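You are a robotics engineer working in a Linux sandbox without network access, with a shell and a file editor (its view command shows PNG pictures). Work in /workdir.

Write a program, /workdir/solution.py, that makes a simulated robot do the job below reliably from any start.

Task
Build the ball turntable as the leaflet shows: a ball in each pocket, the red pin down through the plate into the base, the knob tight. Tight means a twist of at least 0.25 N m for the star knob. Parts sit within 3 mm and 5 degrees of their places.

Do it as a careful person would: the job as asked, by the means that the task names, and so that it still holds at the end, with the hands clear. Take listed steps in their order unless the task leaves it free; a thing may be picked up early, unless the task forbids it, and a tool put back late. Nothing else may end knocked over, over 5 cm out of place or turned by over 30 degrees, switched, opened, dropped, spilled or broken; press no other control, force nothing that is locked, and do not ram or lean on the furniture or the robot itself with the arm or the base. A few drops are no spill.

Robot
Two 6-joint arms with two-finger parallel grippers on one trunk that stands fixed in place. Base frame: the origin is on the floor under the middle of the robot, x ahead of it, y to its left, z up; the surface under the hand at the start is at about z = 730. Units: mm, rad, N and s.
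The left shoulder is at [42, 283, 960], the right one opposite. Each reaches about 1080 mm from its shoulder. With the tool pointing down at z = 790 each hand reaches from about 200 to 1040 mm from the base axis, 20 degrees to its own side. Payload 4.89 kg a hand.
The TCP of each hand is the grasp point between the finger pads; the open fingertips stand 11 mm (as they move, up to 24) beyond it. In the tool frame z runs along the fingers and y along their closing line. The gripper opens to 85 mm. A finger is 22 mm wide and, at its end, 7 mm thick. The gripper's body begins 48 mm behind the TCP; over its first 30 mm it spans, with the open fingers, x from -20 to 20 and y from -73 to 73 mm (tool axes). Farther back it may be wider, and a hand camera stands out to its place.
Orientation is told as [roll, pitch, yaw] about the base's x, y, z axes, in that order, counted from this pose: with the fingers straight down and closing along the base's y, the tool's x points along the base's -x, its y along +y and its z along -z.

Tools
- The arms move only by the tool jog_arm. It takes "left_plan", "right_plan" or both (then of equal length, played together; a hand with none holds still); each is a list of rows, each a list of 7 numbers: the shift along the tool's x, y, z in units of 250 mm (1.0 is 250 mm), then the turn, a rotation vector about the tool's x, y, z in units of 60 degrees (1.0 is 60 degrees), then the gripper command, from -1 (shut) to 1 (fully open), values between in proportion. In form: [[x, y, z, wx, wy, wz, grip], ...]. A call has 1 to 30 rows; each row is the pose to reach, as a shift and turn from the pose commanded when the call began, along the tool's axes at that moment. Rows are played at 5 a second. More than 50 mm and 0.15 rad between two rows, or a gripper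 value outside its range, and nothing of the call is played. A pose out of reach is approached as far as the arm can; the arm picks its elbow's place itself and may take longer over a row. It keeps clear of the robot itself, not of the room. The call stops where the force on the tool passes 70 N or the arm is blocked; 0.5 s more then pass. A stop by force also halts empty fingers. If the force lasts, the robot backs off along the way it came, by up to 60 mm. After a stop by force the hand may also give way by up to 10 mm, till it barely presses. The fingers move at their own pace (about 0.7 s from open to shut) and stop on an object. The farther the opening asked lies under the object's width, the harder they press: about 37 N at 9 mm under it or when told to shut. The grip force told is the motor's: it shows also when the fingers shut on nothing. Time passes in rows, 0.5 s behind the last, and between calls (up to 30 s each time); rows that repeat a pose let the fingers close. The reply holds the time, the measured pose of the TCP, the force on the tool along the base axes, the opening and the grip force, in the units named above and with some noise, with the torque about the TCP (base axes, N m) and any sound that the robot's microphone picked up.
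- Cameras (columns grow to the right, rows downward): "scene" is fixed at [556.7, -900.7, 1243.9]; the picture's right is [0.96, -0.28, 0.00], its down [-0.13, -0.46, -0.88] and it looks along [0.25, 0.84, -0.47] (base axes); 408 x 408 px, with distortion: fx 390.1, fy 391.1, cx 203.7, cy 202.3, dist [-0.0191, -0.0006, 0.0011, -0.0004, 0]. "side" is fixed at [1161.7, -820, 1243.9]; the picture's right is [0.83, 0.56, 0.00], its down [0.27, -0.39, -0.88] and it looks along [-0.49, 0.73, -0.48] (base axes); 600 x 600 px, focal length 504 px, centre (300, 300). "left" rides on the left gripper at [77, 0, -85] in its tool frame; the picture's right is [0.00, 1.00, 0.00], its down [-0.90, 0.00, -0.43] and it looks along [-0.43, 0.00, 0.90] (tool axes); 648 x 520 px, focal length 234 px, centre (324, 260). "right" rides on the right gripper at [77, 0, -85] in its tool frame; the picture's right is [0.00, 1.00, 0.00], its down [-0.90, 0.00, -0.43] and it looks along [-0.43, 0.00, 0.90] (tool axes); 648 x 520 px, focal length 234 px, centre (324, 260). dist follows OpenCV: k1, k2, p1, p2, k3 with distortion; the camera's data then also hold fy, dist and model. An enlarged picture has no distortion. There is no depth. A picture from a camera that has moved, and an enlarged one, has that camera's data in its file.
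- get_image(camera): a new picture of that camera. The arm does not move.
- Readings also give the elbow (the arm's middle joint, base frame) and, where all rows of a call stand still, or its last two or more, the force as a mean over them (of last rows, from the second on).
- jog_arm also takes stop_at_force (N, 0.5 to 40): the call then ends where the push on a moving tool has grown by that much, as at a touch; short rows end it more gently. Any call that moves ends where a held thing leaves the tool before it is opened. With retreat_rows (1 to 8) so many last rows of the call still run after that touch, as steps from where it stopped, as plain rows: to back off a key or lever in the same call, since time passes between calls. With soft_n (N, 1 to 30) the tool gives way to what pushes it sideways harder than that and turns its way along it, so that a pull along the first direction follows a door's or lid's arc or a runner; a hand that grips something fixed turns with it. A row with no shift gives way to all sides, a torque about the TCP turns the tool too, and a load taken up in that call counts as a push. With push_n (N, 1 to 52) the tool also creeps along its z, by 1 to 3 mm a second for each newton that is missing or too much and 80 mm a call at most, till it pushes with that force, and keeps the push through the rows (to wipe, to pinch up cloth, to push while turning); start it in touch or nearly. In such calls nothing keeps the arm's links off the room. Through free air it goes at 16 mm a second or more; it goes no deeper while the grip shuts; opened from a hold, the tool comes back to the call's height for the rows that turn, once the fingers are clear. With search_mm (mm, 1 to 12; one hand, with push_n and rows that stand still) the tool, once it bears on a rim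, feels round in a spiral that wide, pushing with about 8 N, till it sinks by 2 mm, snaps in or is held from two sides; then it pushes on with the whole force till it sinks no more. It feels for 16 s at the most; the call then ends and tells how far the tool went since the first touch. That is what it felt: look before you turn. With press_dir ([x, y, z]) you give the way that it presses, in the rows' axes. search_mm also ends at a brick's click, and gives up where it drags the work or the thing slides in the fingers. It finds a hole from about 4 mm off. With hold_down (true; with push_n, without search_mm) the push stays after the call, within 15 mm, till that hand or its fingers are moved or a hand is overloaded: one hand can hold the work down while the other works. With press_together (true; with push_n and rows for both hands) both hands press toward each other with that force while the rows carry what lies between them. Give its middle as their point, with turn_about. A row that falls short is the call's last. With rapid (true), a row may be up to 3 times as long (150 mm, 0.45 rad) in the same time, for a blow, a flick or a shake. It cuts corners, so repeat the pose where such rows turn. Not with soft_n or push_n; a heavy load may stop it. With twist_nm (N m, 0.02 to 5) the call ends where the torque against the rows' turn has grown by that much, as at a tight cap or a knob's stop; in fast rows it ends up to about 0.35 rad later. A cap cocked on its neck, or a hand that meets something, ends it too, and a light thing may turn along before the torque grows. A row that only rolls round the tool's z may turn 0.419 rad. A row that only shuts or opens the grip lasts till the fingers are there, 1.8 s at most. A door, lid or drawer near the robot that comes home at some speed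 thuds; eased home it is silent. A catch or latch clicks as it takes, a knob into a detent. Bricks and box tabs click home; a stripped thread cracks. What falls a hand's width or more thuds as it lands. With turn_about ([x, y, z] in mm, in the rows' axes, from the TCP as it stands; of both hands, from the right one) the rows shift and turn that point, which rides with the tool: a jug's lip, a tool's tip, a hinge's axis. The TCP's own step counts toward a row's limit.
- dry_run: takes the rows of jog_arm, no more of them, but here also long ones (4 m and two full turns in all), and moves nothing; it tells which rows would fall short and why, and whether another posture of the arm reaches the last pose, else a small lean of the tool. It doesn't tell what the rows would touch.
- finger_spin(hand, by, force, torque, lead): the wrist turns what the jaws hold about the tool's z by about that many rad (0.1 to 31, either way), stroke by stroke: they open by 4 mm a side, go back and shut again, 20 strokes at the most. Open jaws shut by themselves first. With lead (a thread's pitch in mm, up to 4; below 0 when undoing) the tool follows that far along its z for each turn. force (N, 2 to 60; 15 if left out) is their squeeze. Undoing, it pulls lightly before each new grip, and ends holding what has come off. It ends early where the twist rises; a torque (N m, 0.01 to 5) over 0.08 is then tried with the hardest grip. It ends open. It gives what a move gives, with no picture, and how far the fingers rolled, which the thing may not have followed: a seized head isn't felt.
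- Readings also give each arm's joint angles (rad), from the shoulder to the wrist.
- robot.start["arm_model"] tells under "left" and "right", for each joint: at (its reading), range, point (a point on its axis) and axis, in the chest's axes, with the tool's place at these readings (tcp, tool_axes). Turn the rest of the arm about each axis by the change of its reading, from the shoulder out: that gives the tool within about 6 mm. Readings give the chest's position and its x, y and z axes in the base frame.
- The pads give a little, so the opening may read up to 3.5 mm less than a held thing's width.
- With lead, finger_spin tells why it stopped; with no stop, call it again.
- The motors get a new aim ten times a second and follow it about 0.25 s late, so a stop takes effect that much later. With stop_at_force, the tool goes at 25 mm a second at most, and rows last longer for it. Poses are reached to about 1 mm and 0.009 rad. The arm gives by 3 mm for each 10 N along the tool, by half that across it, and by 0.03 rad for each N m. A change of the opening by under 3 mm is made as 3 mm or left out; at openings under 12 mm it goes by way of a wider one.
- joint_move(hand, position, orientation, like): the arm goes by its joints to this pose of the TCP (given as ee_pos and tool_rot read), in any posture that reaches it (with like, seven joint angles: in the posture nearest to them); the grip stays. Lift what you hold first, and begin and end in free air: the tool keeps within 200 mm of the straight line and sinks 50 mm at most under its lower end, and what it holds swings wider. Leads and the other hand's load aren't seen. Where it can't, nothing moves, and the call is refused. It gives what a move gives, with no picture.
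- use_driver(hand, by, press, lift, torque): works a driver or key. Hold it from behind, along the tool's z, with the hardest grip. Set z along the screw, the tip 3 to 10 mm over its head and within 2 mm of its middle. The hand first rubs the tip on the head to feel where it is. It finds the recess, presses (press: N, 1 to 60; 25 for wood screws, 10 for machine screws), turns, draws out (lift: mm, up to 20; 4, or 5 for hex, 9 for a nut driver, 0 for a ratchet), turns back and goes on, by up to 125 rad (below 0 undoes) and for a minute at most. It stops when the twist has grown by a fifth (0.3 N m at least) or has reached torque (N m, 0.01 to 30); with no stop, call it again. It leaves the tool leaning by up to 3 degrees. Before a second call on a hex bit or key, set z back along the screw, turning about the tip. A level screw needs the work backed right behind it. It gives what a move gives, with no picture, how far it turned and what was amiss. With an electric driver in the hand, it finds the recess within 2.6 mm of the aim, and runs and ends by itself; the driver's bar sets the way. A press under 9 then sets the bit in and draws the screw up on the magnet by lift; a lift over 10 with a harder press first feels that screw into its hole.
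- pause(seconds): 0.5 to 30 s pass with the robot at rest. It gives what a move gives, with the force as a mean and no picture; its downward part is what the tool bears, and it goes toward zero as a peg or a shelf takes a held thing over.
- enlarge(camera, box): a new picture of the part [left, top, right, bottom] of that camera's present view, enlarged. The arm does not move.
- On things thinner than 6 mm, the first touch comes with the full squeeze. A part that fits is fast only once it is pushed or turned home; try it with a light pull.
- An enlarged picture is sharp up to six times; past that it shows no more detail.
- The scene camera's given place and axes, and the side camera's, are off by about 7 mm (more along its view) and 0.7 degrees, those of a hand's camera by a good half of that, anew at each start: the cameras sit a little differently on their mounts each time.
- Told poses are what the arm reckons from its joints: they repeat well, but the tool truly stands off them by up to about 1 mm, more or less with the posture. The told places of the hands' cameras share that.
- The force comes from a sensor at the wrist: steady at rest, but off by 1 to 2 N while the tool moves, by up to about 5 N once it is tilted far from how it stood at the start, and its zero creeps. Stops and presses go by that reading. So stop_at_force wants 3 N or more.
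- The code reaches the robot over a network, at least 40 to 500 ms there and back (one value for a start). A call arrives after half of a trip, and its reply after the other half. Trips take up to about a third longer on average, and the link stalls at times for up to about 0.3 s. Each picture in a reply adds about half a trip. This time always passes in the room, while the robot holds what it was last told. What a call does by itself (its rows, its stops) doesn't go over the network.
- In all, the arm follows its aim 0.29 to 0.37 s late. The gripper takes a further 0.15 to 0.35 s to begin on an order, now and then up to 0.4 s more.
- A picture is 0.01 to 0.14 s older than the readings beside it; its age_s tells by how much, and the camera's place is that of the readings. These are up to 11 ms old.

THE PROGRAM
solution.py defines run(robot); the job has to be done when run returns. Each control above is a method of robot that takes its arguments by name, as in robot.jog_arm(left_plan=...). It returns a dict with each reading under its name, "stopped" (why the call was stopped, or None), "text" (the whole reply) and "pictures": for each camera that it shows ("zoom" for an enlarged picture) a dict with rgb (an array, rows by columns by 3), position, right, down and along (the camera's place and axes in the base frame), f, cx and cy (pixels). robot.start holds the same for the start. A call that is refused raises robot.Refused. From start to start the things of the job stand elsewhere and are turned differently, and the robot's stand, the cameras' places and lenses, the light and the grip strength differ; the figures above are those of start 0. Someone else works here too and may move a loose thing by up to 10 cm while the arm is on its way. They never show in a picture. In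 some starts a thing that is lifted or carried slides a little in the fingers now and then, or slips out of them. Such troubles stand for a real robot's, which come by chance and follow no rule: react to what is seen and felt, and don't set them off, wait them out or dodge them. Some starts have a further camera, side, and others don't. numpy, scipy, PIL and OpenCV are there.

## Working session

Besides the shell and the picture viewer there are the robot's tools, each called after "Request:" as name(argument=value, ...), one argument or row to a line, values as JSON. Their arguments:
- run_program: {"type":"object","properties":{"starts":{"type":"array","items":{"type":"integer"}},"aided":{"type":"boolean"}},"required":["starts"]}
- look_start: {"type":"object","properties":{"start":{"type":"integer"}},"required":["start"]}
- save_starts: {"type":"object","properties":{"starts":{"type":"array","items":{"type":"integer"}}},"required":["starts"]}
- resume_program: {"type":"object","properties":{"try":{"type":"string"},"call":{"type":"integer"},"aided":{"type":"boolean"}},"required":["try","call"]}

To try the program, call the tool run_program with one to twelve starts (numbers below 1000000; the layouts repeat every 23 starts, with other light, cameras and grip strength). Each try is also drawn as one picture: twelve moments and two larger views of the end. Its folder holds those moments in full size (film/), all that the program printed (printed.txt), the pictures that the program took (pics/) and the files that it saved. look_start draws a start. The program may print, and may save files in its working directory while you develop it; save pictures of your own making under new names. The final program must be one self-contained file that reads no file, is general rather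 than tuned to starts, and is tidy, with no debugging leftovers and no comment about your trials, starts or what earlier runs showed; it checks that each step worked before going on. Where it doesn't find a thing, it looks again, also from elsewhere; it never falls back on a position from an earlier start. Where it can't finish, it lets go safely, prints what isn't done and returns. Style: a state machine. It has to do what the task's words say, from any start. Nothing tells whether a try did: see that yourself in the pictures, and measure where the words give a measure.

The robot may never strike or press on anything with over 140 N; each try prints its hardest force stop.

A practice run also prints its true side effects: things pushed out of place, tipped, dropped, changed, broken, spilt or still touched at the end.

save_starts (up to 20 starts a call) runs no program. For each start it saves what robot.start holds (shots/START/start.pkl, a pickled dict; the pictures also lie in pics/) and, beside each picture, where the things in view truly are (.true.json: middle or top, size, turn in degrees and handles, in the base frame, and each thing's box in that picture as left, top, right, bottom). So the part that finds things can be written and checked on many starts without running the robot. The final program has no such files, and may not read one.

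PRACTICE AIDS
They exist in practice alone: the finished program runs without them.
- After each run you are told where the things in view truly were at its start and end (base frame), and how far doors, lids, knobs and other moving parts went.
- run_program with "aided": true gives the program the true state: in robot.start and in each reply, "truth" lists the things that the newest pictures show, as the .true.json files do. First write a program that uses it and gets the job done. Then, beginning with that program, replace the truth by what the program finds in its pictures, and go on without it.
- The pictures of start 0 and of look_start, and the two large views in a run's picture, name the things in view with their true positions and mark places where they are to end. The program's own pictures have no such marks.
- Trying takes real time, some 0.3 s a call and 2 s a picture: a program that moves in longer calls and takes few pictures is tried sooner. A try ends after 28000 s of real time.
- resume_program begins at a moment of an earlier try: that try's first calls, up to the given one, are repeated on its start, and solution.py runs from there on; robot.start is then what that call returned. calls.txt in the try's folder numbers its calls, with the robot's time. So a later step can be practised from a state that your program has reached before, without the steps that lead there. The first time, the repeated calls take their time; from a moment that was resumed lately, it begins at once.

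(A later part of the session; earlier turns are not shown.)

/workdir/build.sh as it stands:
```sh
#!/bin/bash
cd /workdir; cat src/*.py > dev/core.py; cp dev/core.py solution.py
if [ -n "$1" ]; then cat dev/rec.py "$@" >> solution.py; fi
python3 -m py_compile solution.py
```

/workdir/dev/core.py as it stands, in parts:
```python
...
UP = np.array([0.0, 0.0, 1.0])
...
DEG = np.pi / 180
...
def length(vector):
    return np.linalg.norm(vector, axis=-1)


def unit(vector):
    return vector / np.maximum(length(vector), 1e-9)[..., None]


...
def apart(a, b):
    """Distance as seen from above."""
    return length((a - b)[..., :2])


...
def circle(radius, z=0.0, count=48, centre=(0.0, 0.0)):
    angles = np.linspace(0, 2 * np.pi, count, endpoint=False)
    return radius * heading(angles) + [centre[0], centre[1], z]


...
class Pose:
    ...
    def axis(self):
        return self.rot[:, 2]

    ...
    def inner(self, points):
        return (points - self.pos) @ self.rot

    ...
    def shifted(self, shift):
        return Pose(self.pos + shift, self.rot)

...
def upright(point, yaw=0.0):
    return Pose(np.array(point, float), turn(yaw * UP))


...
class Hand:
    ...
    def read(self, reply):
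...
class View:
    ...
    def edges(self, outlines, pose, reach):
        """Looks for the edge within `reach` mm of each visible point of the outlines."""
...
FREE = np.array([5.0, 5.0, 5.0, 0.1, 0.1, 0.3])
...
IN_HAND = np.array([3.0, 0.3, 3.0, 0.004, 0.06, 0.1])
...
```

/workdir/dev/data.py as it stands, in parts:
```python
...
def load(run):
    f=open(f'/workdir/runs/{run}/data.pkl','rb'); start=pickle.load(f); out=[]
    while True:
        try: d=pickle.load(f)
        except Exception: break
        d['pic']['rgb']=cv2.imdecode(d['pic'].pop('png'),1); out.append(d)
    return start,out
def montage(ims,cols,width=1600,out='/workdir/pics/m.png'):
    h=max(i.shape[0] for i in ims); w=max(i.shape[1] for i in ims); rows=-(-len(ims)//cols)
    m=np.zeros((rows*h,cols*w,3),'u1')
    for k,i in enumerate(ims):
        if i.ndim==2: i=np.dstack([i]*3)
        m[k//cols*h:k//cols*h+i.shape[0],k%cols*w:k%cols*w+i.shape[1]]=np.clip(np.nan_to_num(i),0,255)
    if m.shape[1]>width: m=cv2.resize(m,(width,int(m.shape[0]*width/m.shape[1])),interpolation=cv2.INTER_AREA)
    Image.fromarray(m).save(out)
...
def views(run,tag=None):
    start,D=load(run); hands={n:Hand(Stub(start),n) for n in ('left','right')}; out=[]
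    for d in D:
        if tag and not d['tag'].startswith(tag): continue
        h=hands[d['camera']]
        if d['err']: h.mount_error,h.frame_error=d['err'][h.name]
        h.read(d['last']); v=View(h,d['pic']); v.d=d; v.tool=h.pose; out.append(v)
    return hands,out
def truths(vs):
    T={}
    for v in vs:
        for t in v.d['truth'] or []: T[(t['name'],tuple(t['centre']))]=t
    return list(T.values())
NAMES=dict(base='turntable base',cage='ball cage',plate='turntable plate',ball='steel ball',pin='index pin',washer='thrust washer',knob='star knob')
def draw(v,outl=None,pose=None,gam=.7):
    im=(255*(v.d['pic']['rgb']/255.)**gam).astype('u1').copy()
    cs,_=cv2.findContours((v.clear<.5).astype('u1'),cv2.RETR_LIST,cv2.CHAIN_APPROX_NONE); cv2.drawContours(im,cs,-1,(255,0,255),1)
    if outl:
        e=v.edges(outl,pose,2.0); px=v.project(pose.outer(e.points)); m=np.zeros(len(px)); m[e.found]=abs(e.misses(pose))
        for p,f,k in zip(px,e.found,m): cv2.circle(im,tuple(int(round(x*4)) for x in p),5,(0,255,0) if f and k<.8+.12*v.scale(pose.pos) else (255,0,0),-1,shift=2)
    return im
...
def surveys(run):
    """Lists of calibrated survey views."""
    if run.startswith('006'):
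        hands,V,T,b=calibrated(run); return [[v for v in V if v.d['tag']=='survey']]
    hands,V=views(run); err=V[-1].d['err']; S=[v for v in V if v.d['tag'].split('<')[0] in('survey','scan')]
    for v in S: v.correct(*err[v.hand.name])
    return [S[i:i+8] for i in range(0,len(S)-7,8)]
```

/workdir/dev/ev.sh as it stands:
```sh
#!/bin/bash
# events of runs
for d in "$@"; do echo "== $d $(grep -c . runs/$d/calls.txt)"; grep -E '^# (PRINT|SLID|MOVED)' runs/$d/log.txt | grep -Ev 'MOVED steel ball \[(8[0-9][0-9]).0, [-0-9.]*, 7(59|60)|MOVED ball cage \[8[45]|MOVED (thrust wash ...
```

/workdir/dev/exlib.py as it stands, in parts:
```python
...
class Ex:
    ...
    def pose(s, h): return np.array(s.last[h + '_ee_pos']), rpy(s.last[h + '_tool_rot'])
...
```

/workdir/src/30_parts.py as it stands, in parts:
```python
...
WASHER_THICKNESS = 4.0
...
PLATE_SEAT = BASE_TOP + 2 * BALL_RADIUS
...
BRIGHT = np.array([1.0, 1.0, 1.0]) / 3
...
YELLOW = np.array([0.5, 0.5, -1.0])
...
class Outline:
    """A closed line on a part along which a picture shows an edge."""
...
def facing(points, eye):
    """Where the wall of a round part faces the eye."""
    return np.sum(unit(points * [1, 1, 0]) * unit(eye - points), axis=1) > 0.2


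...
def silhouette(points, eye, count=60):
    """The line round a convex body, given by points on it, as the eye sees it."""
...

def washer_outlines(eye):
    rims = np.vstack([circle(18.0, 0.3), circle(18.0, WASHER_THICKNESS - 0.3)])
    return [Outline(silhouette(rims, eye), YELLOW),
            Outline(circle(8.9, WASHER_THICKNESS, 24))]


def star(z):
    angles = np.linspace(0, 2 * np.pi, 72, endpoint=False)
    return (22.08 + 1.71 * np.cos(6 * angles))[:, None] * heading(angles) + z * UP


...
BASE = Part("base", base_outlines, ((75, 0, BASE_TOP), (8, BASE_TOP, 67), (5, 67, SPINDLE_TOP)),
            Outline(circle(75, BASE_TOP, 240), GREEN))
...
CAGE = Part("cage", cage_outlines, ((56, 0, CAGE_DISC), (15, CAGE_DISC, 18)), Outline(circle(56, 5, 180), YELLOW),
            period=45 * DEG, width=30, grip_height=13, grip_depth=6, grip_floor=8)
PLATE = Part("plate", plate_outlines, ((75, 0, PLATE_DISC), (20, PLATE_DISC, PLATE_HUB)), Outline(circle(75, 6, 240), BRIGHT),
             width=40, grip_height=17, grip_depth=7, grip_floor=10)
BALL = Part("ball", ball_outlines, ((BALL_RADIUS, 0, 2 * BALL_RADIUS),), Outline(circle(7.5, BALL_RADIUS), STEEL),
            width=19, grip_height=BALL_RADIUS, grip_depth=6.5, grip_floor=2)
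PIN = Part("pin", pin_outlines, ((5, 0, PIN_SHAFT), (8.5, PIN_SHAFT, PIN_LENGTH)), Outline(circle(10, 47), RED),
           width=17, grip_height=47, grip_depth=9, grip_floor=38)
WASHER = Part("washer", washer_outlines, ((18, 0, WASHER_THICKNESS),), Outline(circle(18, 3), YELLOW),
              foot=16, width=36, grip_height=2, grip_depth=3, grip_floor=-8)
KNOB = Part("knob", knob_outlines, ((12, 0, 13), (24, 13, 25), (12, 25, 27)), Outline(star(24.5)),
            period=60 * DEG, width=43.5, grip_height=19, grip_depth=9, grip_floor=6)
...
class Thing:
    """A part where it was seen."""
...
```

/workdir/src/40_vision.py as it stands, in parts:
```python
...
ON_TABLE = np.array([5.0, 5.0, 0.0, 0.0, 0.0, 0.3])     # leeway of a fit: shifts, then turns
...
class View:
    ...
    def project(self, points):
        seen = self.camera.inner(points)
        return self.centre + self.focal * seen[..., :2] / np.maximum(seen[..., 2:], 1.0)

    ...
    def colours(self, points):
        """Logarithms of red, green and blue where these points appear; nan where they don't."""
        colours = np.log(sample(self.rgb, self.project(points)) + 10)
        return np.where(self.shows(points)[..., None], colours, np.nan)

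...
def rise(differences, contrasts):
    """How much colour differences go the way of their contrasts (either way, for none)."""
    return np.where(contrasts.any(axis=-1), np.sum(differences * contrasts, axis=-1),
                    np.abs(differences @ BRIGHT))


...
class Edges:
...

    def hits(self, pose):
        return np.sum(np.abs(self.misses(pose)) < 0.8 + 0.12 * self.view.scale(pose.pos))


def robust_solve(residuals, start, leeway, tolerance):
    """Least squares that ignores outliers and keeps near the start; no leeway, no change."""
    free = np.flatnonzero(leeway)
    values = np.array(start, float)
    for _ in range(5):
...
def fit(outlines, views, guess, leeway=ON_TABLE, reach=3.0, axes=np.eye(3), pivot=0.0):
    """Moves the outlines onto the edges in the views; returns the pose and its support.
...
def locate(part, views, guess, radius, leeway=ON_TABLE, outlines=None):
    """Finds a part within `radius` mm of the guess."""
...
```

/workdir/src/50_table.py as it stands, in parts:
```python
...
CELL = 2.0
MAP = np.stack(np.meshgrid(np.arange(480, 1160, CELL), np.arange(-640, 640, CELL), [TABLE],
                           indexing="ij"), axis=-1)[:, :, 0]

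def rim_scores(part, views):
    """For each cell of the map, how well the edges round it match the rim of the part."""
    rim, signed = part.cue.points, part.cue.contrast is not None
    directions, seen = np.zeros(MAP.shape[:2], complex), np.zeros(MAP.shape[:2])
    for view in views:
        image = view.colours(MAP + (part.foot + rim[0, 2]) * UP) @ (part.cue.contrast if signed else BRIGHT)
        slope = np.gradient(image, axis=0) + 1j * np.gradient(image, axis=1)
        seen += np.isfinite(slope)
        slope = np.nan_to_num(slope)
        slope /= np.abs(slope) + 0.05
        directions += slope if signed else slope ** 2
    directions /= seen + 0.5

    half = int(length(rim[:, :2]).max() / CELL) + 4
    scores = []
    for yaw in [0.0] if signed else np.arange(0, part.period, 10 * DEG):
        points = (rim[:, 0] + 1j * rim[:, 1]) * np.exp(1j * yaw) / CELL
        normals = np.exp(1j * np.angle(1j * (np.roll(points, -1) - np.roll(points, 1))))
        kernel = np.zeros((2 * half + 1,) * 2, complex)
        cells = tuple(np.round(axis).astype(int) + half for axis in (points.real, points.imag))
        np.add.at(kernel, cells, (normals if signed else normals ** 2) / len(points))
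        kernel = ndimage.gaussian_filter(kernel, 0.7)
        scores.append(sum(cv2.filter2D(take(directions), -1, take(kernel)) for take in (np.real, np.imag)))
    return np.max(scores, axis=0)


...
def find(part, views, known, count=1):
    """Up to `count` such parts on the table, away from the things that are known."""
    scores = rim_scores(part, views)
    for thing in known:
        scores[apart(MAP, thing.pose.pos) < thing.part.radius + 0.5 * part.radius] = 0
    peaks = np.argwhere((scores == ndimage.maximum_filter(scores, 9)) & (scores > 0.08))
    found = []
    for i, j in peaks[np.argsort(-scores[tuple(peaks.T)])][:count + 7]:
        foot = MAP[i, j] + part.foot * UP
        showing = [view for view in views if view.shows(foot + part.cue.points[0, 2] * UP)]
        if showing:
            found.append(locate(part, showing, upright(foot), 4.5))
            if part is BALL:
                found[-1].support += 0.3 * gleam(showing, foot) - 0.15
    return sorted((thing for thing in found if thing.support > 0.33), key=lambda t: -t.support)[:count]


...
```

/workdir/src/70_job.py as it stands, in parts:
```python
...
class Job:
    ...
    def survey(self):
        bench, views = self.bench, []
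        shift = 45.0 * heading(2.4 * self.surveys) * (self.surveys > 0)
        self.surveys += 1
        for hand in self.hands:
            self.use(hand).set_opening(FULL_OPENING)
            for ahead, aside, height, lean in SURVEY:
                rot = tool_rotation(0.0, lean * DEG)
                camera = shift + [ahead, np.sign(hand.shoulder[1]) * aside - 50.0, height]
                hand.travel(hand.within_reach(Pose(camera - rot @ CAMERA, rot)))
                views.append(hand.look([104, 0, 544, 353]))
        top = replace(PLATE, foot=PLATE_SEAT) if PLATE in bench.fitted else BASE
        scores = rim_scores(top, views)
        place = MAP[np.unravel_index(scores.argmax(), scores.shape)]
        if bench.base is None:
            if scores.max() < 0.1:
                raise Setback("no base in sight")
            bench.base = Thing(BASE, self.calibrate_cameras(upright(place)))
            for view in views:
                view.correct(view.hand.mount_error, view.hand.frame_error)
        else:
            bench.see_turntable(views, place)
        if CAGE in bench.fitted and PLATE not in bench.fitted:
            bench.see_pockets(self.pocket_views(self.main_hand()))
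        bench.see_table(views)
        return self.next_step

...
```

```bash
cd /workdir; cut -c1-420 runs/014_start50/log.txt
```

```text
252 634.4  {'right': 3, 'push_n': 8.0, 'search_mm': 3.0, 'press_dir': [0.3457143783278419, 0.0, 0.9383397937940147]} [779.7, -94.8, 803.3] [-0.001, -0.374, 0.393] F [-1.1, 0.7, 2.7] M [-0.19, 0.04, -0.04] w 16.7 35.2 stopped in row 3 (right hand): it sank and bears again, or is held from two sides; the commanded pose is now the measured one the right tool went since the first touch: [0.0, 0.0, 0.0]
# stopped in row 3 (right hand): it sank and bears again, or is held from two sides; the commanded pose is now the measured one
253 enlarge EXPERIMENT [28s]
# [{'name': 'turntable plate', 'centre': [851.0, -92.0, 781.0], 'size': [150.0, 149.0, 24.0], 'yaw': -90.0, 'tilt': 0, 'foot_top_z': [769.0, 793.0]}, {'name': 'index pin', 'centre': [786.0, -92.0, 770.0], 'size': [17.0, 17.0, 59.0], 'yaw': 141.0, 'tilt': 1, 'foot_top_z': [740.0, 799.0]}, {'name': 'pin block', 'centre': [918.0, -297.0, 745.0], 'size': [110.0, 40.0, 30.0], 'yaw': -99.0, 'tilt': 0, 'foot_top_z': [730.0,
254 637.0  {'right': 4} [779.6, -94.7, 802.9] [-0.001, -0.374, 0.393] F [0.0, 1.0, 1.6] M [-0.13, 0.0, -0.03] w 26.7 0.0 
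255 638.6  {'right': 3} [779.8, -94.4, 811.9] [-0.001, -0.374, 0.393] F [0.9, 0.8, -0.1] M [-0.1, 0.1, 0.0] w 26.7 0.2 
256 640.0  {'right': 2} [780.3, -94.4, 848.3] [-0.001, -0.374, 0.393] F [0.5, 1.5, 0.0] M [-0.19, 0.06, -0.04] w 26.7 0.0 
257 642.7  {'right': 9} [787.8, -92.7, 868.2] [-0.002, 0.0, -0.243] F [-0.1, 0.7, 0.2] M [-0.11, -0.01, 0.02] w 26.7 0.1 
258 enlarge leave_seated<EXPERIMENT [42s]
259 646.0  {'right': 9} [787.1, -90.7, 868.9] [0.0, 0.0, 0.754] F [-0.6, 0.5, 0.4] M [-0.07, -0.1, 0.02] w 26.7 0.0 
260 enlarge leave_seated<EXPERIMENT [44s]
# seen see_fitted pin [786.5 -92.2 739.5] moved [ 0.9  0.  -0.9] sup 0.65 tilt 0.8 truth- (array([-1.2, -0.6,  1.2]), 0, 141.0)
# [{'name': 'turntable plate', 'centre': [850.0, -92.0, 781.0], 'size': [150.0, 149.0, 24.0], 'yaw': -90.0, 'tilt': 0, 'foot_top_z': [769.0, 793.0]}, {'name': 'index pin', 'centre': [785.0, -93.0, 770.0], 'size': [17.0, 17.0, 59.0], 'yaw': 141.0, 'tilt': 0, 'foot_top_z': [740.0, 799.0]}, {'name': 'pin block', 'centre': [918.0, -297.0, 745.0], 'size': [110.0, 40.0, 30.0], 'yaw': -99.0, 'tilt': 0, 'foot_top_z': [730.0,
```

```bash
cd /workdir && cat > dev/t_k3.py <<'E'
from data import *
for s in (47,48,50,51,53,56,57):
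    start,D=load(f'013_start{s}'); out=[]
    for d in D[-9:]:
        T={t['name']:t for t in d['truth'] or []}
        if d['tag'].split('<')[-1] in('tighten','straighten_pin'): out.append((T.get('star knob',{}).get('yaw'),T.get('turntable plate',{}).get('yaw'),T.get('index pin',{}).get('tilt')))
    print(s,out)
E
cd dev; python3 t_k3.py; cd ..; for p in cage plate pin knob; do grep -h "^# seen see_fitted $p" runs/013*/log.txt | sed -E 's/.*moved //; s/truth.*//' | tr '\n' '|' | tr -s ' '; echo; echo; done
```

```text
47 [(-171.0, -90.0, 0), (-171.0, -90.0, 0), (-171.0, -90.0, 0), (-171.0, -90.0, 0)]
48 [(-144.0, -90.0, 0), (-144.0, -90.0, 0), (-144.0, -90.0, 0), (-144.0, -90.0, 0)]
50 [(67.0, -88.0, 6), (67.0, -88.0, 6), (67.0, -88.0, 6), (67.0, -88.0, 6), (65.0, -90.0, 0), (65.0, -90.0, 0)]
51 [(-24.0, -89.0, 2), (-24.0, -89.0, 2), (-24.0, -89.0, 2), (-24.0, -89.0, 2), (-24.0, -90.0, 0), (-24.0, -90.0, 0)]
53 [(-142.0, -91.0, 1), (-142.0, -91.0, 1), (-142.0, -91.0, 1), (-142.0, -91.0, 1)]
56 [(35.0, -92.0, 2), (35.0, -92.0, 2), (35.0, -92.0, 2), (35.0, -92.0, 2), (36.0, -91.0, 0), (36.0, -91.0, 0)]
57 [(6.0, -91.0, 0), (6.0, -91.0, 0), (6.0, -91.0, 0), (6.0, -91.0, 0)]
[ 0.4 0.2 -0.2] sup 0.99 tilt 0.4 |[ 0.6 -0.3 0.1] sup 0.97 tilt 0.1 |[ 0.4 0.5 -0.1] sup 0.9 tilt 0.2 |[-0.1 0.5 -0.2] sup 0.93 tilt 0.3 |[0.4 0.1 0. ] sup 0.94 tilt 0.2 |[0.3 0.5 0. ] sup 0.91 tilt 0.3 |[-0.1 0.1 -0.3] sup 0.9 tilt 0.4 |[-0.2 -0. 0.5] sup 0.86 tilt 0.1 |[ 0.2 0.2 -0. ] sup 0.91 tilt 0.2 |[0.1 0.3 0. ] sup 0.88 tilt 0.3 |[ 0.4 0.6 -0.1] sup 0.94 tilt 0.4 |[ 0.5 0. -0. ] sup 0.88 tilt 0.3 |

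[-0. 0.1 1.1] sup 0.57 tilt 0.3 |[ 0.5 -0.1 -0.1] sup 0.85 tilt 0.1 |[-0.2 0.1 0.5] sup 0.79 tilt 0.2 |[ 0.2 -0.4 0.2] sup 0.83 tilt 0.2 |[ 0.4 -0.2 0.3] sup 0.88 tilt 0.2 |[ 0.3 -0. 0.4] sup 0.88 tilt 0.1 |[ 0.2 -0.4 -0.2] sup 0.84 tilt 0.2 |[-0.1 0.1 0.3] sup 0.91 tilt 0.1 |[ 0. -0.1 0.2] sup 0.88 tilt 0.2 |[ 0.3 -0.3 0.7] sup 0.87 tilt 0.3 |[-0.2 -0.5 0.7] sup 0.77 tilt 0.2 |[ 0.2 -0. 0.2] sup 0.91 tilt 0.3 |

[-0.1 -0.3 0.4] sup 0.7 tilt 4.3 |[-0.2 0.6 -0.4] sup 0.66 tilt 0.6 |[-0.4 0.9 -0.3] sup 0.64 tilt 0.2 |[ 0.8 0.1 -0.1] sup 0.67 tilt 0.3 |[ 0. 0.5 -1. ] sup 0.64 tilt 0.5 |[ 0.9 -0.3 -0.1] sup 0.52 tilt 1.2 |[-0.5 -0.9 0. ] sup 0.63 tilt 0.4 |[ 1. 0.1 -0.6] sup 0.6 tilt 0.8 |[ 0.3 -0. -0.4] sup 0.71 tilt 0.3 |[ 0.5 0.6 -0.2] sup 0.73 tilt 0.1 |[ 0.6 -0.1 -0. ] sup 0.57 tilt 0.5 |[ 0.4 0.2 -0.6] sup 0.52 tilt 0.4 |

[-0.9 0.4 -0.1] sup 0.69 tilt 0.3 |[ 0.5 0.4 -0.1] sup 0.7 tilt 0.3 |[ 0. 0.3 -0.1] sup 0.64 tilt 0.5 |[-0.5 -0.2 -0.2] sup 0.76 tilt 0.2 |[-0.1 0.6 0.8] sup 0.64 tilt 0.2 |[-0.8 0.3 0.1] sup 0.77 tilt 0.1 |[-0.7 0.6 0.3] sup 0.7 tilt 0.2 |
```

```bash
cd /workdir && ls runs/009_start0 runs/011_start0; cut -c1-230 runs/011_start0/log.txt | grep -v enlarge | head -50; cut -c1-200 runs/011_start0/printed.txt | head -30
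```

```text
runs/009_start0:
calls.txt
data.pkl
film
film.png
log.txt
notes.pkl
pics
printed.txt
solution.py

runs/011_start0:
calls.txt
data.pkl
film
film.png
log.txt
notes.pkl
pics
printed.txt
solution.py
1 785.1 finger_spin {'hand': 'right', 'by': 6.0, 'force': 15.0, 'torque': 0.45, 'lead': 1.5} [850.0, -92.4, 830.0] [-0.007, -0.004, -1.142] F [-1.1, 0.3, 0.4] M [0.0, -0.19, 0.01] w 65.6 0.0 the twist at the wrist rose to the torq
# 0.45 785.1 the twist at the wrist rose to the torque asked for 2.269 3 [850.  -92.4 831.1] [('plate', [850.0, -93.0, 781.0], -88.0, 0), ('x pin', [785.0, -94.0, 770.0], 101.0, 4), (' knob', [850.0, -93.0, 810.0], -35.0, 0), (' b
3 799.4 finger_spin {'hand': 'right', 'by': 6.0, 'force': 15.0, 'torque': 0.45, 'lead': 1.5} [850.0, -92.6, 830.3] [-0.009, -0.005, -1.274] F [-1.5, -0.1, 0.3] M [0.03, -0.24, 0.01] w 65.6 0.1 the twist at the wrist rose to the to
# 0.45 799.4 the twist at the wrist rose to the torque asked for 0.0 2 [850.  -92.6 831.4] [('plate', [850.0, -93.0, 781.0], -91.0, 0), ('x pin', [785.0, -92.0, 770.0], 98.0, 1), (' knob', [850.0, -93.0, 810.0], -43.0, 0), (' base
5 813.4 finger_spin {'hand': 'right', 'by': 6.0, 'force': 15.0, 'torque': 0.6, 'lead': 1.5} [850.0, -92.4, 830.4] [-0.01, -0.005, -1.4] F [-1.0, 0.0, 0.0] M [0.03, -0.17, 0.02] w 66.6 0.0 the twist at the wrist rose to the torque 
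# 0.6 813.4 the twist at the wrist rose to the torque asked for 0.0 2 [850.  -92.4 831.5] [('plate', [850.0, -93.0, 781.0], -92.0, 0), ('x pin', [785.0, -91.0, 770.0], 97.0, 3), (' knob', [850.0, -93.0, 810.0], -50.0, 0), (' base'
7 828.1 finger_spin {'hand': 'right', 'by': 6.0, 'force': 15.0, 'torque': 0.8, 'lead': 1.5} [850.1, -92.2, 830.5] [-0.009, -0.002, -1.576] F [-1.7, 0.2, -0.1] M [0.01, -0.26, 0.03] w 66.6 0.0 the twist at the wrist rose to the tor
# 0.8 828.1 the twist at the wrist rose to the torque asked for 0.105 2 [850.1 -92.2 831.6] [('plate', [850.0, -93.0, 781.0], -90.0, 0), ('x pin', [785.0, -93.0, 769.0], 99.0, 0), (' knob', [850.0, -93.0, 810.0], -48.0, 0), (' bas
9 843.0 finger_spin {'hand': 'right', 'by': 6.0, 'force': 15.0, 'torque': 1.0, 'lead': 1.5} [850.2, -91.9, 830.5] [-0.006, 0.002, -1.821] F [-1.4, 0.4, -0.2] M [-0.03, -0.23, 0.02] w 64.3 0.1 the twist at the wrist rose to the tor
# 1.0 843.0 the twist at the wrist rose to the torque asked for 0.209 2 [850.2 -91.9 831.6] [('plate', [850.0, -93.0, 781.0], -91.0, 0), ('x pin', [785.0, -92.0, 769.0], 98.0, 0), (' knob', [850.0, -93.0, 810.0], -58.0, 0), (' bas
['stopped', 'text', 't', 'chest position', 'chest axes', 'fingers rolled', 'strokes', 'truth', 'pictures']
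```

```bash
cd /workdir && cp -r src src_013 && python3 - <<'E'
def sub(f,a,b,n=1):
    s=open(f).read(); assert a in s,(f,a); open(f,'w').write(s.replace(a,b) if n==0 else s.replace(a,b,n))
sub('src/40_vision.py','''                    np.abs(differences @ BRIGHT))''','''                    length(differences) / np.sqrt(3))''')
sub('src/40_vision.py','''    def hits(self, pose):
        return np.sum(np.abs(self.misses(pose)) < 0.8 + 0.12 * self.view.scale(pose.pos))
''','''    def hits(self, pose):
        """How many edges lie on the outlines, give or take the error of this one view."""
        misses, normals, scale = self.misses(pose), self.normals[self.found], self.view.scale(pose.pos)
        shift = robust_solve(lambda shift: misses + normals @ shift, np.zeros(2),
                             np.full(2, 0.02 * scale), 0.3 * scale)
        shift *= min(1.0, 0.8 * scale / max(length(shift), 1e-6))
        return np.sum(np.abs(misses + normals @ shift) < 0.7 + 0.14 * scale)
''')
sub('src/30_parts.py','''    rims = np.vstack([circle(18.0, 0.3), circle(18.0, WASHER_THICKNESS - 0.3)])
    return [Outline(silhouette(rims, eye), YELLOW),
            Outline(circle(8.9, WASHER_THICKNESS, 24))]
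''','''    top, bore = circle(17.85, WASHER_THICKNESS - 0.2, 60), circle(8.7, WASHER_THICKNESS - 0.1, 36)
    foot = circle(17.9, 0.3, 60)
    return [Outline(top), Outline(bore), Outline(foot, YELLOW, facing(foot, eye))]
''')
E
./build.sh; cat > dev/t_w3.py <<'E'
from data import *
import sys
# close-up cases of a part
def cases(name,runs):
    out=[]
    for run in runs:
        hands,V=views(run)
        for k,v in enumerate(V):
            t=v.d['tag']; T=[x for x in v.d['truth'] or [] if x['name']==NAMES[name]]
            if not T: continue
            c=np.array(T[0]['centre'],float); P=globals()[name.upper()]; g=upright(c-P.height/2*UP,(T[0]['yaw'])*DEG)
            if not np.all(np.abs(v.project(c)-v.centre)<60): continue
            if t.startswith('pick_up'): out.append(('pick',[v],g))
            elif t.startswith('see<') and v.d['load'][0]==name: out.append(('held',[v],v.tool@Pose(*v.d['load'][1:])))
            elif t.startswith(('leave_seated','tighten')) and V[k-1].d['tag']==t and (name in t or name=='knob' and 'tighten' in t): out.append(('seat',[V[k-1],v],g))
    return out
if __name__=='__main__':
  name=sys.argv[1]; P=globals()[name.upper()]
  C=cases(name,[f'013_start{s}' for s in range(46,58)]); R={}
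  for kind,vs,g in C:
    if kind=='held': p,s=fit(P.outlines,vs,g,IN_HAND,4.,vs[0].tool.rot,P.grip_height)
    else: t=locate(P,vs,g.shifted([2,-2,0]),6.,FREE if kind=='seat' else ON_TABLE); p,s=t.pose,t.support
    f=locate(P,vs,g.shifted([14,-12,0]),4.).support
    R.setdefault(kind,[]).append([s,*(p.pos-g.pos),np.degrees(np.arccos(p.axis[2])),f])
  for k,r in R.items(): r=np.array(r); print(k,len(r),'sup',np.sort(r[:,0])[[0,1,len(r)//2]],'mean',r[:,1:5].mean(0),'sd',r[:,1:5].std(0),'false',r[:,5].max().round(2))
E
cd dev; python3 t_w3.py washer & python3 t_w3.py knob > /tmp/k; wait; cat /tmp/k
```

```text
pick 4 sup [0.51 0.52 0.54] mean [-0.15 -0.44  0.    0.  ] sd [0.34 0.77 0.   0.  ] false 0.08
seat 5 sup [0.46 0.47 0.5 ] mean [-0.37 -1.05  0.08  0.85] sd [0.43 0.47 0.59 0.23] false 0.08
pick 5 sup [0.67 0.82 0.86] mean [ 0.05 -0.26  0.    0.  ] sd [0.45 0.44 0.   0.  ] false 0.16
```

```bash
cd /workdir/dev && sed -i 's/np.abs(v.project(c)-v.centre)<60/np.abs(v.project(c)-[250,200])<90/' t_w3.py && python3 - <<'E'
import re
s=open('t_w3.py').read()
s=s.replace("if not np.all(np.abs(v.project(c)-[250,200])<90): continue","if not np.all(np.abs(v.project(c)-np.array(v.rgb.shape[1::-1])/2)<(70 if t.startswith('pick') else 200)): continue")
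open('t_w3.py','w').write(s)
E
cat > t_w4.py <<'E'
from t_w3 import *
C=cases('washer',[f'013_start{s}' for s in range(47,58)])
ims=[]
for kind in ('pick','held','seat'):
    acc=[]
    for k,vs,g in C:
        if k!=kind: continue
        for v in vs:
            p,s=fit(washer_outlines,[v],g,ON_TABLE,2.)
            e=v.edges(washer_outlines,p,1.2); m=np.full(len(e.points),np.nan); m[e.found]=e.misses(p)/v.scale(p.pos)
            f=np.sum(unit(e.points*[1,1,0])*unit((p.inner(v.camera.pos))*[1,1,0]),1)
            acc.append(np.c_[length(e.points[:,:2]),e.points[:,2],f,m])
        if len(ims)<3*(1+('pick','held','seat').index(kind)):
            im=draw(v,washer_outlines,p); c=v.project(p.pos+2*UP).astype(int); h=int(22*v.scale(p.pos))
            ims.append(cv2.resize(cv2.copyMakeBorder(im,300,300,300,300,0)[c[1]+300-h:c[1]+300+h,c[0]+300-h:c[0]+300+h],(330,330)))
    a=np.vstack(acc)
    for nm,sel in (('top',(a[:,0]>15)&(a[:,1]>2)),('bore',a[:,0]<15),('foot',a[:,1]<2)):
        print(kind,nm,[ (np.nanpercentile(a[sel&(a[:,2]>lo)&(a[:,2]<hi),3],[25,50,75]) if (sel&(a[:,2]>lo)&(a[:,2]<hi)).any() else '') for lo,hi in ((-1.1,-.6),(-.4,.4),(.6,1.1))])
montage(ims,5,1650)
E
python3 t_w4.py
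```

```text
pick top [array([0.02, 0.09, 0.16]), array([-0.12,  0.03,  0.12]), array([-0.13,  0.12,  0.19])]
pick bore [array([-0.44, -0.39, -0.31]), array([-0.43, -0.32, -0.19]), array([-0.16, -0.06,  0.01])]
pick foot ['', '', array([-0.08, -0.03,  0.01])]
held top [array([-0.  ,  0.03,  0.09]), array([-0.15, -0.04,  0.01]), array([-0.12,  0.21,  0.29])]
held bore [array([-0.47,  0.2 ,  0.35]), array([-0.37, -0.18,  0.22]), array([-0.  ,  0.08,  0.19])]
held foot ['', '', array([-0.05,  0.03,  0.15])]
seat top [array([-0.05,  0.01,  0.1 ]), array([-0.06,  0.03,  0.16]), array([-0.07,  0.11,  0.33])]
seat bore [array([-0.63, -0.37,  0.13]), array([-0.66, -0.29, -0.03]), array([-0.28, -0.03,  0.36])]
seat foot ['', '', array([-0.83, -0.56,  0.03])]
```

View /workdir/pics/m.png

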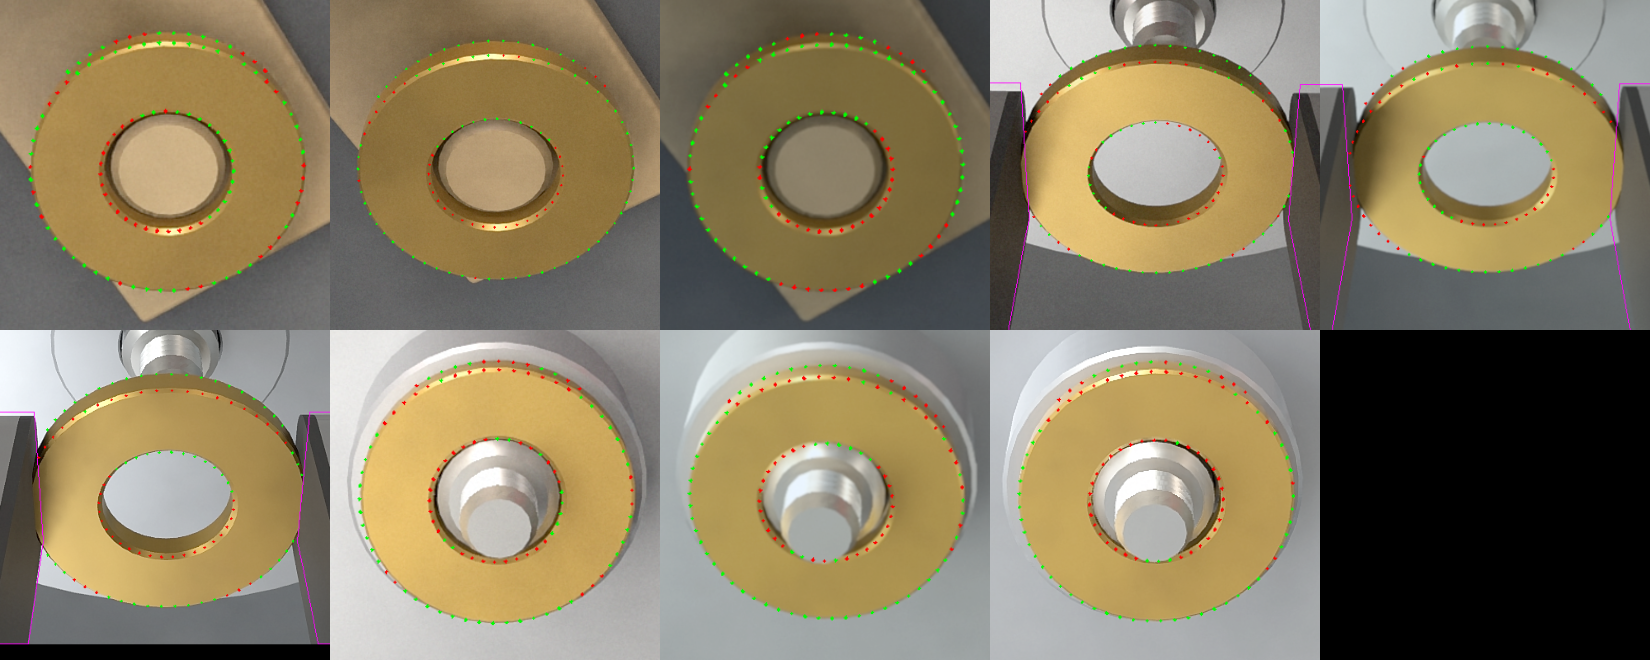

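```bash
cd /workdir && python3 - <<'E'
def sub(f,a,b,n=1):
    s=open(f).read(); assert a in s,(f,a); open(f,'w').write(s.replace(a,b) if n==0 else s.replace(a,b,n))
sub('src/40_vision.py','< 0.7 + 0.14 * scale','< 0.5 + 0.3 * scale')
sub('src/30_parts.py','circle(8.7, WASHER_THICKNESS - 0.1, 36)','circle(8.5, WASHER_THICKNESS - 0.2, 36)')
sub('src/30_parts.py','Outline(circle(18, 3), YELLOW)','Outline(circle(18, 3.8))')
s=open('src/50_table.py').read()
i=s.index('def rim_scores'); j=s.index('    half = int(')
s=s[:i]+'''def rim_scores(part, views, foot, blur=1.4):
    """For each cell of the map, how well the edges round it match the part's rim."""
    rim, signed = part.cue.points, part.cue.contrast is not None
    directions, seen = np.zeros(MAP.shape[:2], complex), np.zeros(MAP.shape[:2])
    for view in views:
        image = view.colours(MAP + (foot + rim[0, 2]) * UP)
        slopes = np.gradient(image, axis=0) + 1j * np.gradient(image, axis=1)
        slope = slopes @ part.cue.contrast if signed else np.sqrt(slopes ** 2 @ BRIGHT)
        seen += np.isfinite(slope)
        slope = np.nan_to_num(slope)
        slope /= np.abs(slope) + 0.05
        directions += slope if signed else slope ** 2
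    directions /= seen + 0.5

'''+s[j:]
s=s.replace('half = int(length(rim[:, :2]).max() / CELL) + 4','half = int((length(rim[:, :2]).max() + 3 * blur) / CELL) + 2')
s=s.replace('for yaw in [0.0] if signed else np.arange(0, part.period, 10 * DEG):','for yaw in np.arange(0, part.period, 10 * DEG) if part is KNOB else [0.0]:')
s=s.replace('ndimage.gaussian_filter(kernel, 0.7)','ndimage.gaussian_filter(kernel, blur / CELL)')
s=s.replace('scores = rim_scores(part, views)','scores = rim_scores(part, views, part.foot)')
open('src/50_table.py','w').write(s)
sub('src/70_job.py','''        top = replace(PLATE, foot=PLATE_SEAT) if PLATE in bench.fitted else BASE
        scores = rim_scores(top, views)
''','''        scores = rim_scores(PLATE, views, PLATE_SEAT) if PLATE in bench.fitted else rim_scores(BASE, views, 0.0)
''')
E
./build.sh; cd dev; cat > t_f.py <<'E'
from data import *
import sys,time
def job(run):
  out=[]
  for S in surveys(run)[:1]:
    T=truths(S); B=[t for t in truths(views(run)[1][:30]) if t['name']=='turntable base'][0]['centre']
    known=[Thing(BASE,upright([B[0],B[1],730]))]; line=run[4:]; t0=time.time()
    for P in (CAGE,PLATE,PIN,WASHER,KNOB,BALL):
        C=np.array([t['centre'] for t in T if t['name']==NAMES[P.name]]); n=8 if P is BALL else 1
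        F=find(P,S,known,n+5); ok=[f for f in F if apart(C,f.pose.pos).min()<4]; bad=[f for f in F if apart(C,f.pose.pos).min()>8]
        line+=f" {P.name}:{len(ok)} {min([f.support for f in ok],default=0):.2f}/{max([f.support for f in bad],default=0):.2f}"
        known+=F[:n]
    out.append(line+f' {time.time()-t0:.0f}s')
  return '\n'.join(out)
from multiprocessing import Pool
print('\n'.join(Pool(2).map(job,sys.argv[1:],1)))
E
python3 t_w3.py washer & python3 t_w3.py knob > /tmp/k; wait; cat /tmp/k; OMP_NUM_THREADS=1 python3 t_f.py $(cd ../runs; ls -d 013* 012*)
```

```text
pick 22 sup [0.64 0.67 0.83] mean [-0.39 -0.28  0.    0.  ] sd [0.55 0.65 0.   0.  ] false 0.23
held 11 sup [0.52 0.63 0.67] mean [ 0.6  -0.09 -0.79  2.17] sd [0.74 0.46 0.68 1.68] false 0.24
seat 11 sup [0.54 0.56 0.61] mean [-0.27 -0.41 -0.03  1.27] sd [0.53 0.69 0.6  0.6 ] false 0.12
pick 17 sup [0.73 0.73 0.92] mean [ 0.05 -0.28  0.    0.  ] sd [0.55 0.37 0.   0.  ] false 0.26
held 8 sup [0.89 0.9  0.96] mean [ 0.1  -0.24  0.34  0.43] sd [0.58 0.52 0.35 0.18] false 0.23
seat 7 sup [0.7  0.71 0.77] mean [-0.34 -0.04  0.6   0.24] sd [0.51 0.35 0.33 0.09] false 0.17
start1 cage:1 0.85/0.00 plate:1 0.74/0.00 pin:1 0.80/0.00 washer:1 0.68/0.00 knob:1 0.66/0.00 ball:8 0.61/0.00 10s
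start2 cage:1 0.87/0.00 plate:1 0.67/0.00 pin:1 0.88/0.00 washer:1 0.66/0.00 knob:1 0.67/0.00 ball:8 0.67/0.00 9s
start3 cage:1 0.82/0.00 plate:1 0.73/0.00 pin:1 0.78/0.00 washer:1 0.69/0.00 knob:1 0.52/0.00 ball:8 0.60/0.00 9s
start4 cage:1 0.72/0.00 plate:1 0.74/0.00 pin:1 0.77/0.00 washer:1 0.64/0.00 knob:1 0.70/0.00 ball:8 0.64/0.00 9s
start46 cage:1 0.75/0.00 plate:1 0.68/0.00 pin:1 0.83/0.00 washer:1 0.55/0.00 knob:1 0.41/0.00 ball:8 0.51/0.00 9s
start47 cage:1 0.78/0.00 plate:1 0.70/0.00 pin:1 0.88/0.00 washer:1 0.61/0.00 knob:1 0.70/0.33 ball:8 0.59/0.00 9s
start48 cage:1 0.87/0.00 plate:1 0.68/0.00 pin:1 0.66/0.00 washer:1 0.51/0.00 knob:1 0.49/0.00 ball:7 0.76/0.00 9s
start49 cage:1 0.70/0.00 plate:1 0.68/0.00 pin:1 0.78/0.00 washer:1 0.65/0.00 knob:1 0.51/0.00 ball:8 0.68/0.00 9s
start50 cage:1 0.70/0.00 plate:1 0.64/0.00 pin:1 0.70/0.00 washer:1 0.54/0.00 knob:1 0.70/0.00 ball:8 0.78/0.00 9s
start51 cage:1 0.79/0.00 plate:1 0.65/0.00 pin:1 0.77/0.00 washer:1 0.51/0.00 knob:1 0.76/0.00 ball:8 0.65/0.00 9s
start52 cage:1 0.82/0.00 plate:1 0.68/0.00 pin:1 0.88/0.00 washer:1 0.70/0.00 knob:1 0.68/0.00 ball:8 0.59/0.00 10s
start53 cage:1 0.91/0.00 plate:1 0.66/0.00 pin:1 0.78/0.00 washer:1 0.51/0.00 knob:1 0.72/0.00 ball:8 0.67/0.33 10s
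start54 cage:1 0.78/0.00 plate:1 0.69/0.00 pin:1 0.79/0.00 washer:1 0.66/0.00 knob:1 0.82/0.00 ball:8 0.70/0.00 10s
start55 cage:1 0.87/0.00 plate:1 0.78/0.00 pin:1 0.84/0.00 washer:1 0.63/0.00 knob:1 0.74/0.00 ball:8 0.80/0.00 9s
start56 cage:1 0.79/0.00 plate:1 0.72/0.00 pin:1 0.86/0.00 washer:1 0.65/0.00 knob:1 0.71/0.00 ball:8 0.70/0.00 9s
start57 cage:1 0.79/0.00 plate:1 0.65/0.00 pin:1 0.79/0.00 washer:1 0.63/0.00 knob:1 0.75/0.00 ball:8 0.84/0.00 11s
```

```bash
cd /workdir/dev && cat > t_w5.py <<'E'
from t_w3 import *
C=cases('washer',[f'013_start{s}' for s in range(47,58)])
def mk(rt,zt,rb,zb,near,farbore,zf=.5):
    def f(eye):
        top,bore,foot=circle(18.,3.5,60),circle(8.3,3.5,36),circle(18.,zf,60); o=[Outline(top,shown=~facing(top,eye)),Outline(foot,YELLOW,facing(foot,eye)),Outline(bore,shown=~facing(bore,-eye))]
        if near: t=circle(rt,zt,60); o.append(Outline(t,shown=facing(t,eye)))
        if farbore: b=circle(rb,zb,36); o.append(Outline(b,shown=facing(b,-eye)))
        return o
    return f
for nm,f in dict(a=mk(17.5,4,8.3,3.5,0,0),b=mk(17.5,4,8.3,3.5,1,0),c=mk(17.75,3.75,8.3,3.5,1,1),d=mk(18,3.5,8.3,3.5,1,1),e=mk(17.5,4,8.8,4,1,1),f=mk(18,3.5,8.3,.5,0,1)).items():
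  R={}
  for kind,vs,g in C:
    if kind=='held': p,s=fit(f,vs,g,IN_HAND,4.,vs[0].tool.rot,2)
    else: t=locate(WASHER,vs,g.shifted([2,-2,0]),6.,FREE if kind=='seat' else ON_TABLE,f); p,s=t.pose,t.support
    R.setdefault(kind,[]).append([s,*((p.pos-g.pos)@(vs[0].tool.rot if kind=='held' else np.eye(3))),np.degrees(np.arccos(p.axis[2]))])
  print(nm,' | '.join(f"{k} {np.array(r)[:,0].min():.2f} {np.array(r)[:,1:].mean(0).round(1)} {np.array(r)[:,1:].std(0).round(1)}" for k,r in R.items()))
S=surveys('013_start48')[0]; T=truths(S); C=np.array([t['centre'] for t in T if t['name']=='steel ball']); print(len(C),[(round(apart(C,f.pose.pos).min(),1),round(f.support,2)) for f in find(BALL,S,[],9)])
E
python3 t_w5.py; grep -m1 '^# loose' ../runs/013_start48/log.txt | grep -o "('ball', [^)]*)" | cut -c9-32 | tr '\n' ' '
```

```text
a pick 0.64 [-0.3 -0.2  0.   0. ] [0.5 0.6 0.  0. ] | held 0.58 [-0.7 -0.2  0.8  2.5] [0.8 0.5 0.5 2.2] | seat 0.50 [-0.4 -0.4  0.5  2. ] [0.5 0.7 0.9 0.9]
b pick 0.59 [-0.4 -0.2  0.   0. ] [0.5 0.7 0.  0. ] | held 0.53 [-0.7 -0.2  0.8  2.8] [0.8 0.5 0.8 2.2] | seat 0.56 [-0.2 -0.3 -0.2  2.1] [0.5 0.7 0.6 0.8]
c pick 0.58 [-0.3 -0.2  0.   0. ] [0.5 0.6 0.  0. ] | held 0.50 [-0.5 -0.2  0.6  2.5] [0.9 0.5 0.8 2.1] | seat 0.52 [-0.3 -0.3  0.   1.4] [0.5 0.7 0.6 0.5]
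d pick 0.51 [-0.3 -0.2  0.   0. ] [0.5 0.6 0.  0. ] | held 0.49 [-0.2 -0.3  0.1  1.8] [1.  0.5 0.8 2.4] | seat 0.52 [-0.4 -0.4  0.2  1.1] [0.5 0.7 0.8 0.5]
e pick 0.53 [-0.4 -0.2  0.   0. ] [0.5 0.7 0.  0. ] | held 0.58 [-0.6 -0.2  0.8  2.5] [0.9 0.5 0.8 1.9] | seat 0.53 [-0.3 -0.3 -0.2  2. ] [0.5 0.7 0.5 0.8]
f pick 0.60 [-0.4 -0.2  0.   0. ] [0.5 0.7 0.  0. ] | held 0.75 [-0.5 -0.2  0.7  1.7] [0.5 0.5 0.5 0.5] | seat 0.46 [-0.3 -0.4  0.6  2.1] [0.5 0.7 0.9 1. ]
8 [(np.float64(0.7), np.float64(0.89)), (np.float64(0.5), np.float64(0.88)), (np.float64(0.7), np.float64(0.88)), (np.float64(0.7), np.float64(0.83)), (np.float64(0.9), np.float64(0.8)), (np.float64(0.7), np.float64(0.79)), (np.float64(0.4), np.float64(0.76)), (np.float64(4.4), np.float64(0.69))]
 [1001, 4, 730], 0.89, n  [1012, -36, 730], 0.88,  [635, 125, 730], 0.88,   [792, -276, 730], 0.83,  [703, 60, 730], 0.8, np  [740, 20, 730], 0.79, n  [994, -235, 730], 0.76,  [1013, -160, 730], 0.69 
```

```bash
cd /workdir && python3 - <<'E'
def sub(f,a,b,n=1):
    s=open(f).read(); assert a in s,(f,a); open(f,'w').write(s.replace(a,b) if n==0 else s.replace(a,b,n))
s=open('src/30_parts.py').read()
i=s.index('def washer_outlines'); j=s.index('def star')
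s=s[:i]+'''def washer_outlines(eye):
    bore = circle(8.3, 0.0, 36)
    near = facing(bore, eye * [1e3, 1e3, 1])
    top, foot = circle(17.95, 3.55, 60), circle(17.95, 0.5, 60)
    return [Outline(top), Outline(foot, YELLOW, facing(foot, eye)),
            Outline(bore + 3.5 * UP, shown=~facing(bore, -eye)),
            Outline(bore + 0.5 * UP, shown=facing(bore, -eye))]


'''.replace("    near = facing(bore, eye * [1e3, 1e3, 1])\n","")+s[j:]
open('src/30_parts.py','w').write(s)
E
./build.sh; cd dev; python3 t_w3.py washer; sed -i 's/for P in (CAGE,PLATE,PIN,WASHER,KNOB,BALL)/for P in eval(__import__("os").environ.get("P","CAGE,PLATE,PIN,WASHER,KNOB,BALL"))/' t_f.py; P='WASHER,' OMP_NUM_THREADS=1 python3 t_f.py $(cd ../runs; ls -d 013* 012*) | cut -d' ' -f3 | tr '\n' ' '
```

```text
pick 22 sup [0.59 0.62 0.73] mean [-0.34 -0.21  0.    0.  ] sd [0.52 0.62 0.   0.  ] false 0.19
held 11 sup [0.66 0.69 0.74] mean [ 0.06 -0.23 -0.15  1.11] sd [0.65 0.4  0.36 0.42] false 0.21
seat 11 sup [0.41 0.55 0.58] mean [-0.33 -0.37  0.29  1.24] sd [0.54 0.71 0.74 0.42] false 0.12
0.63/0.00 0.63/0.00 0.64/0.00 0.58/0.00 0.50/0.00 0.61/0.00 0.50/0.00 0.61/0.00 0.50/0.00 0.57/0.00 0.62/0.00 0.49/0.00 0.61/0.00 0.59/0.00 0.62/0.00 0.60/0.00 
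```

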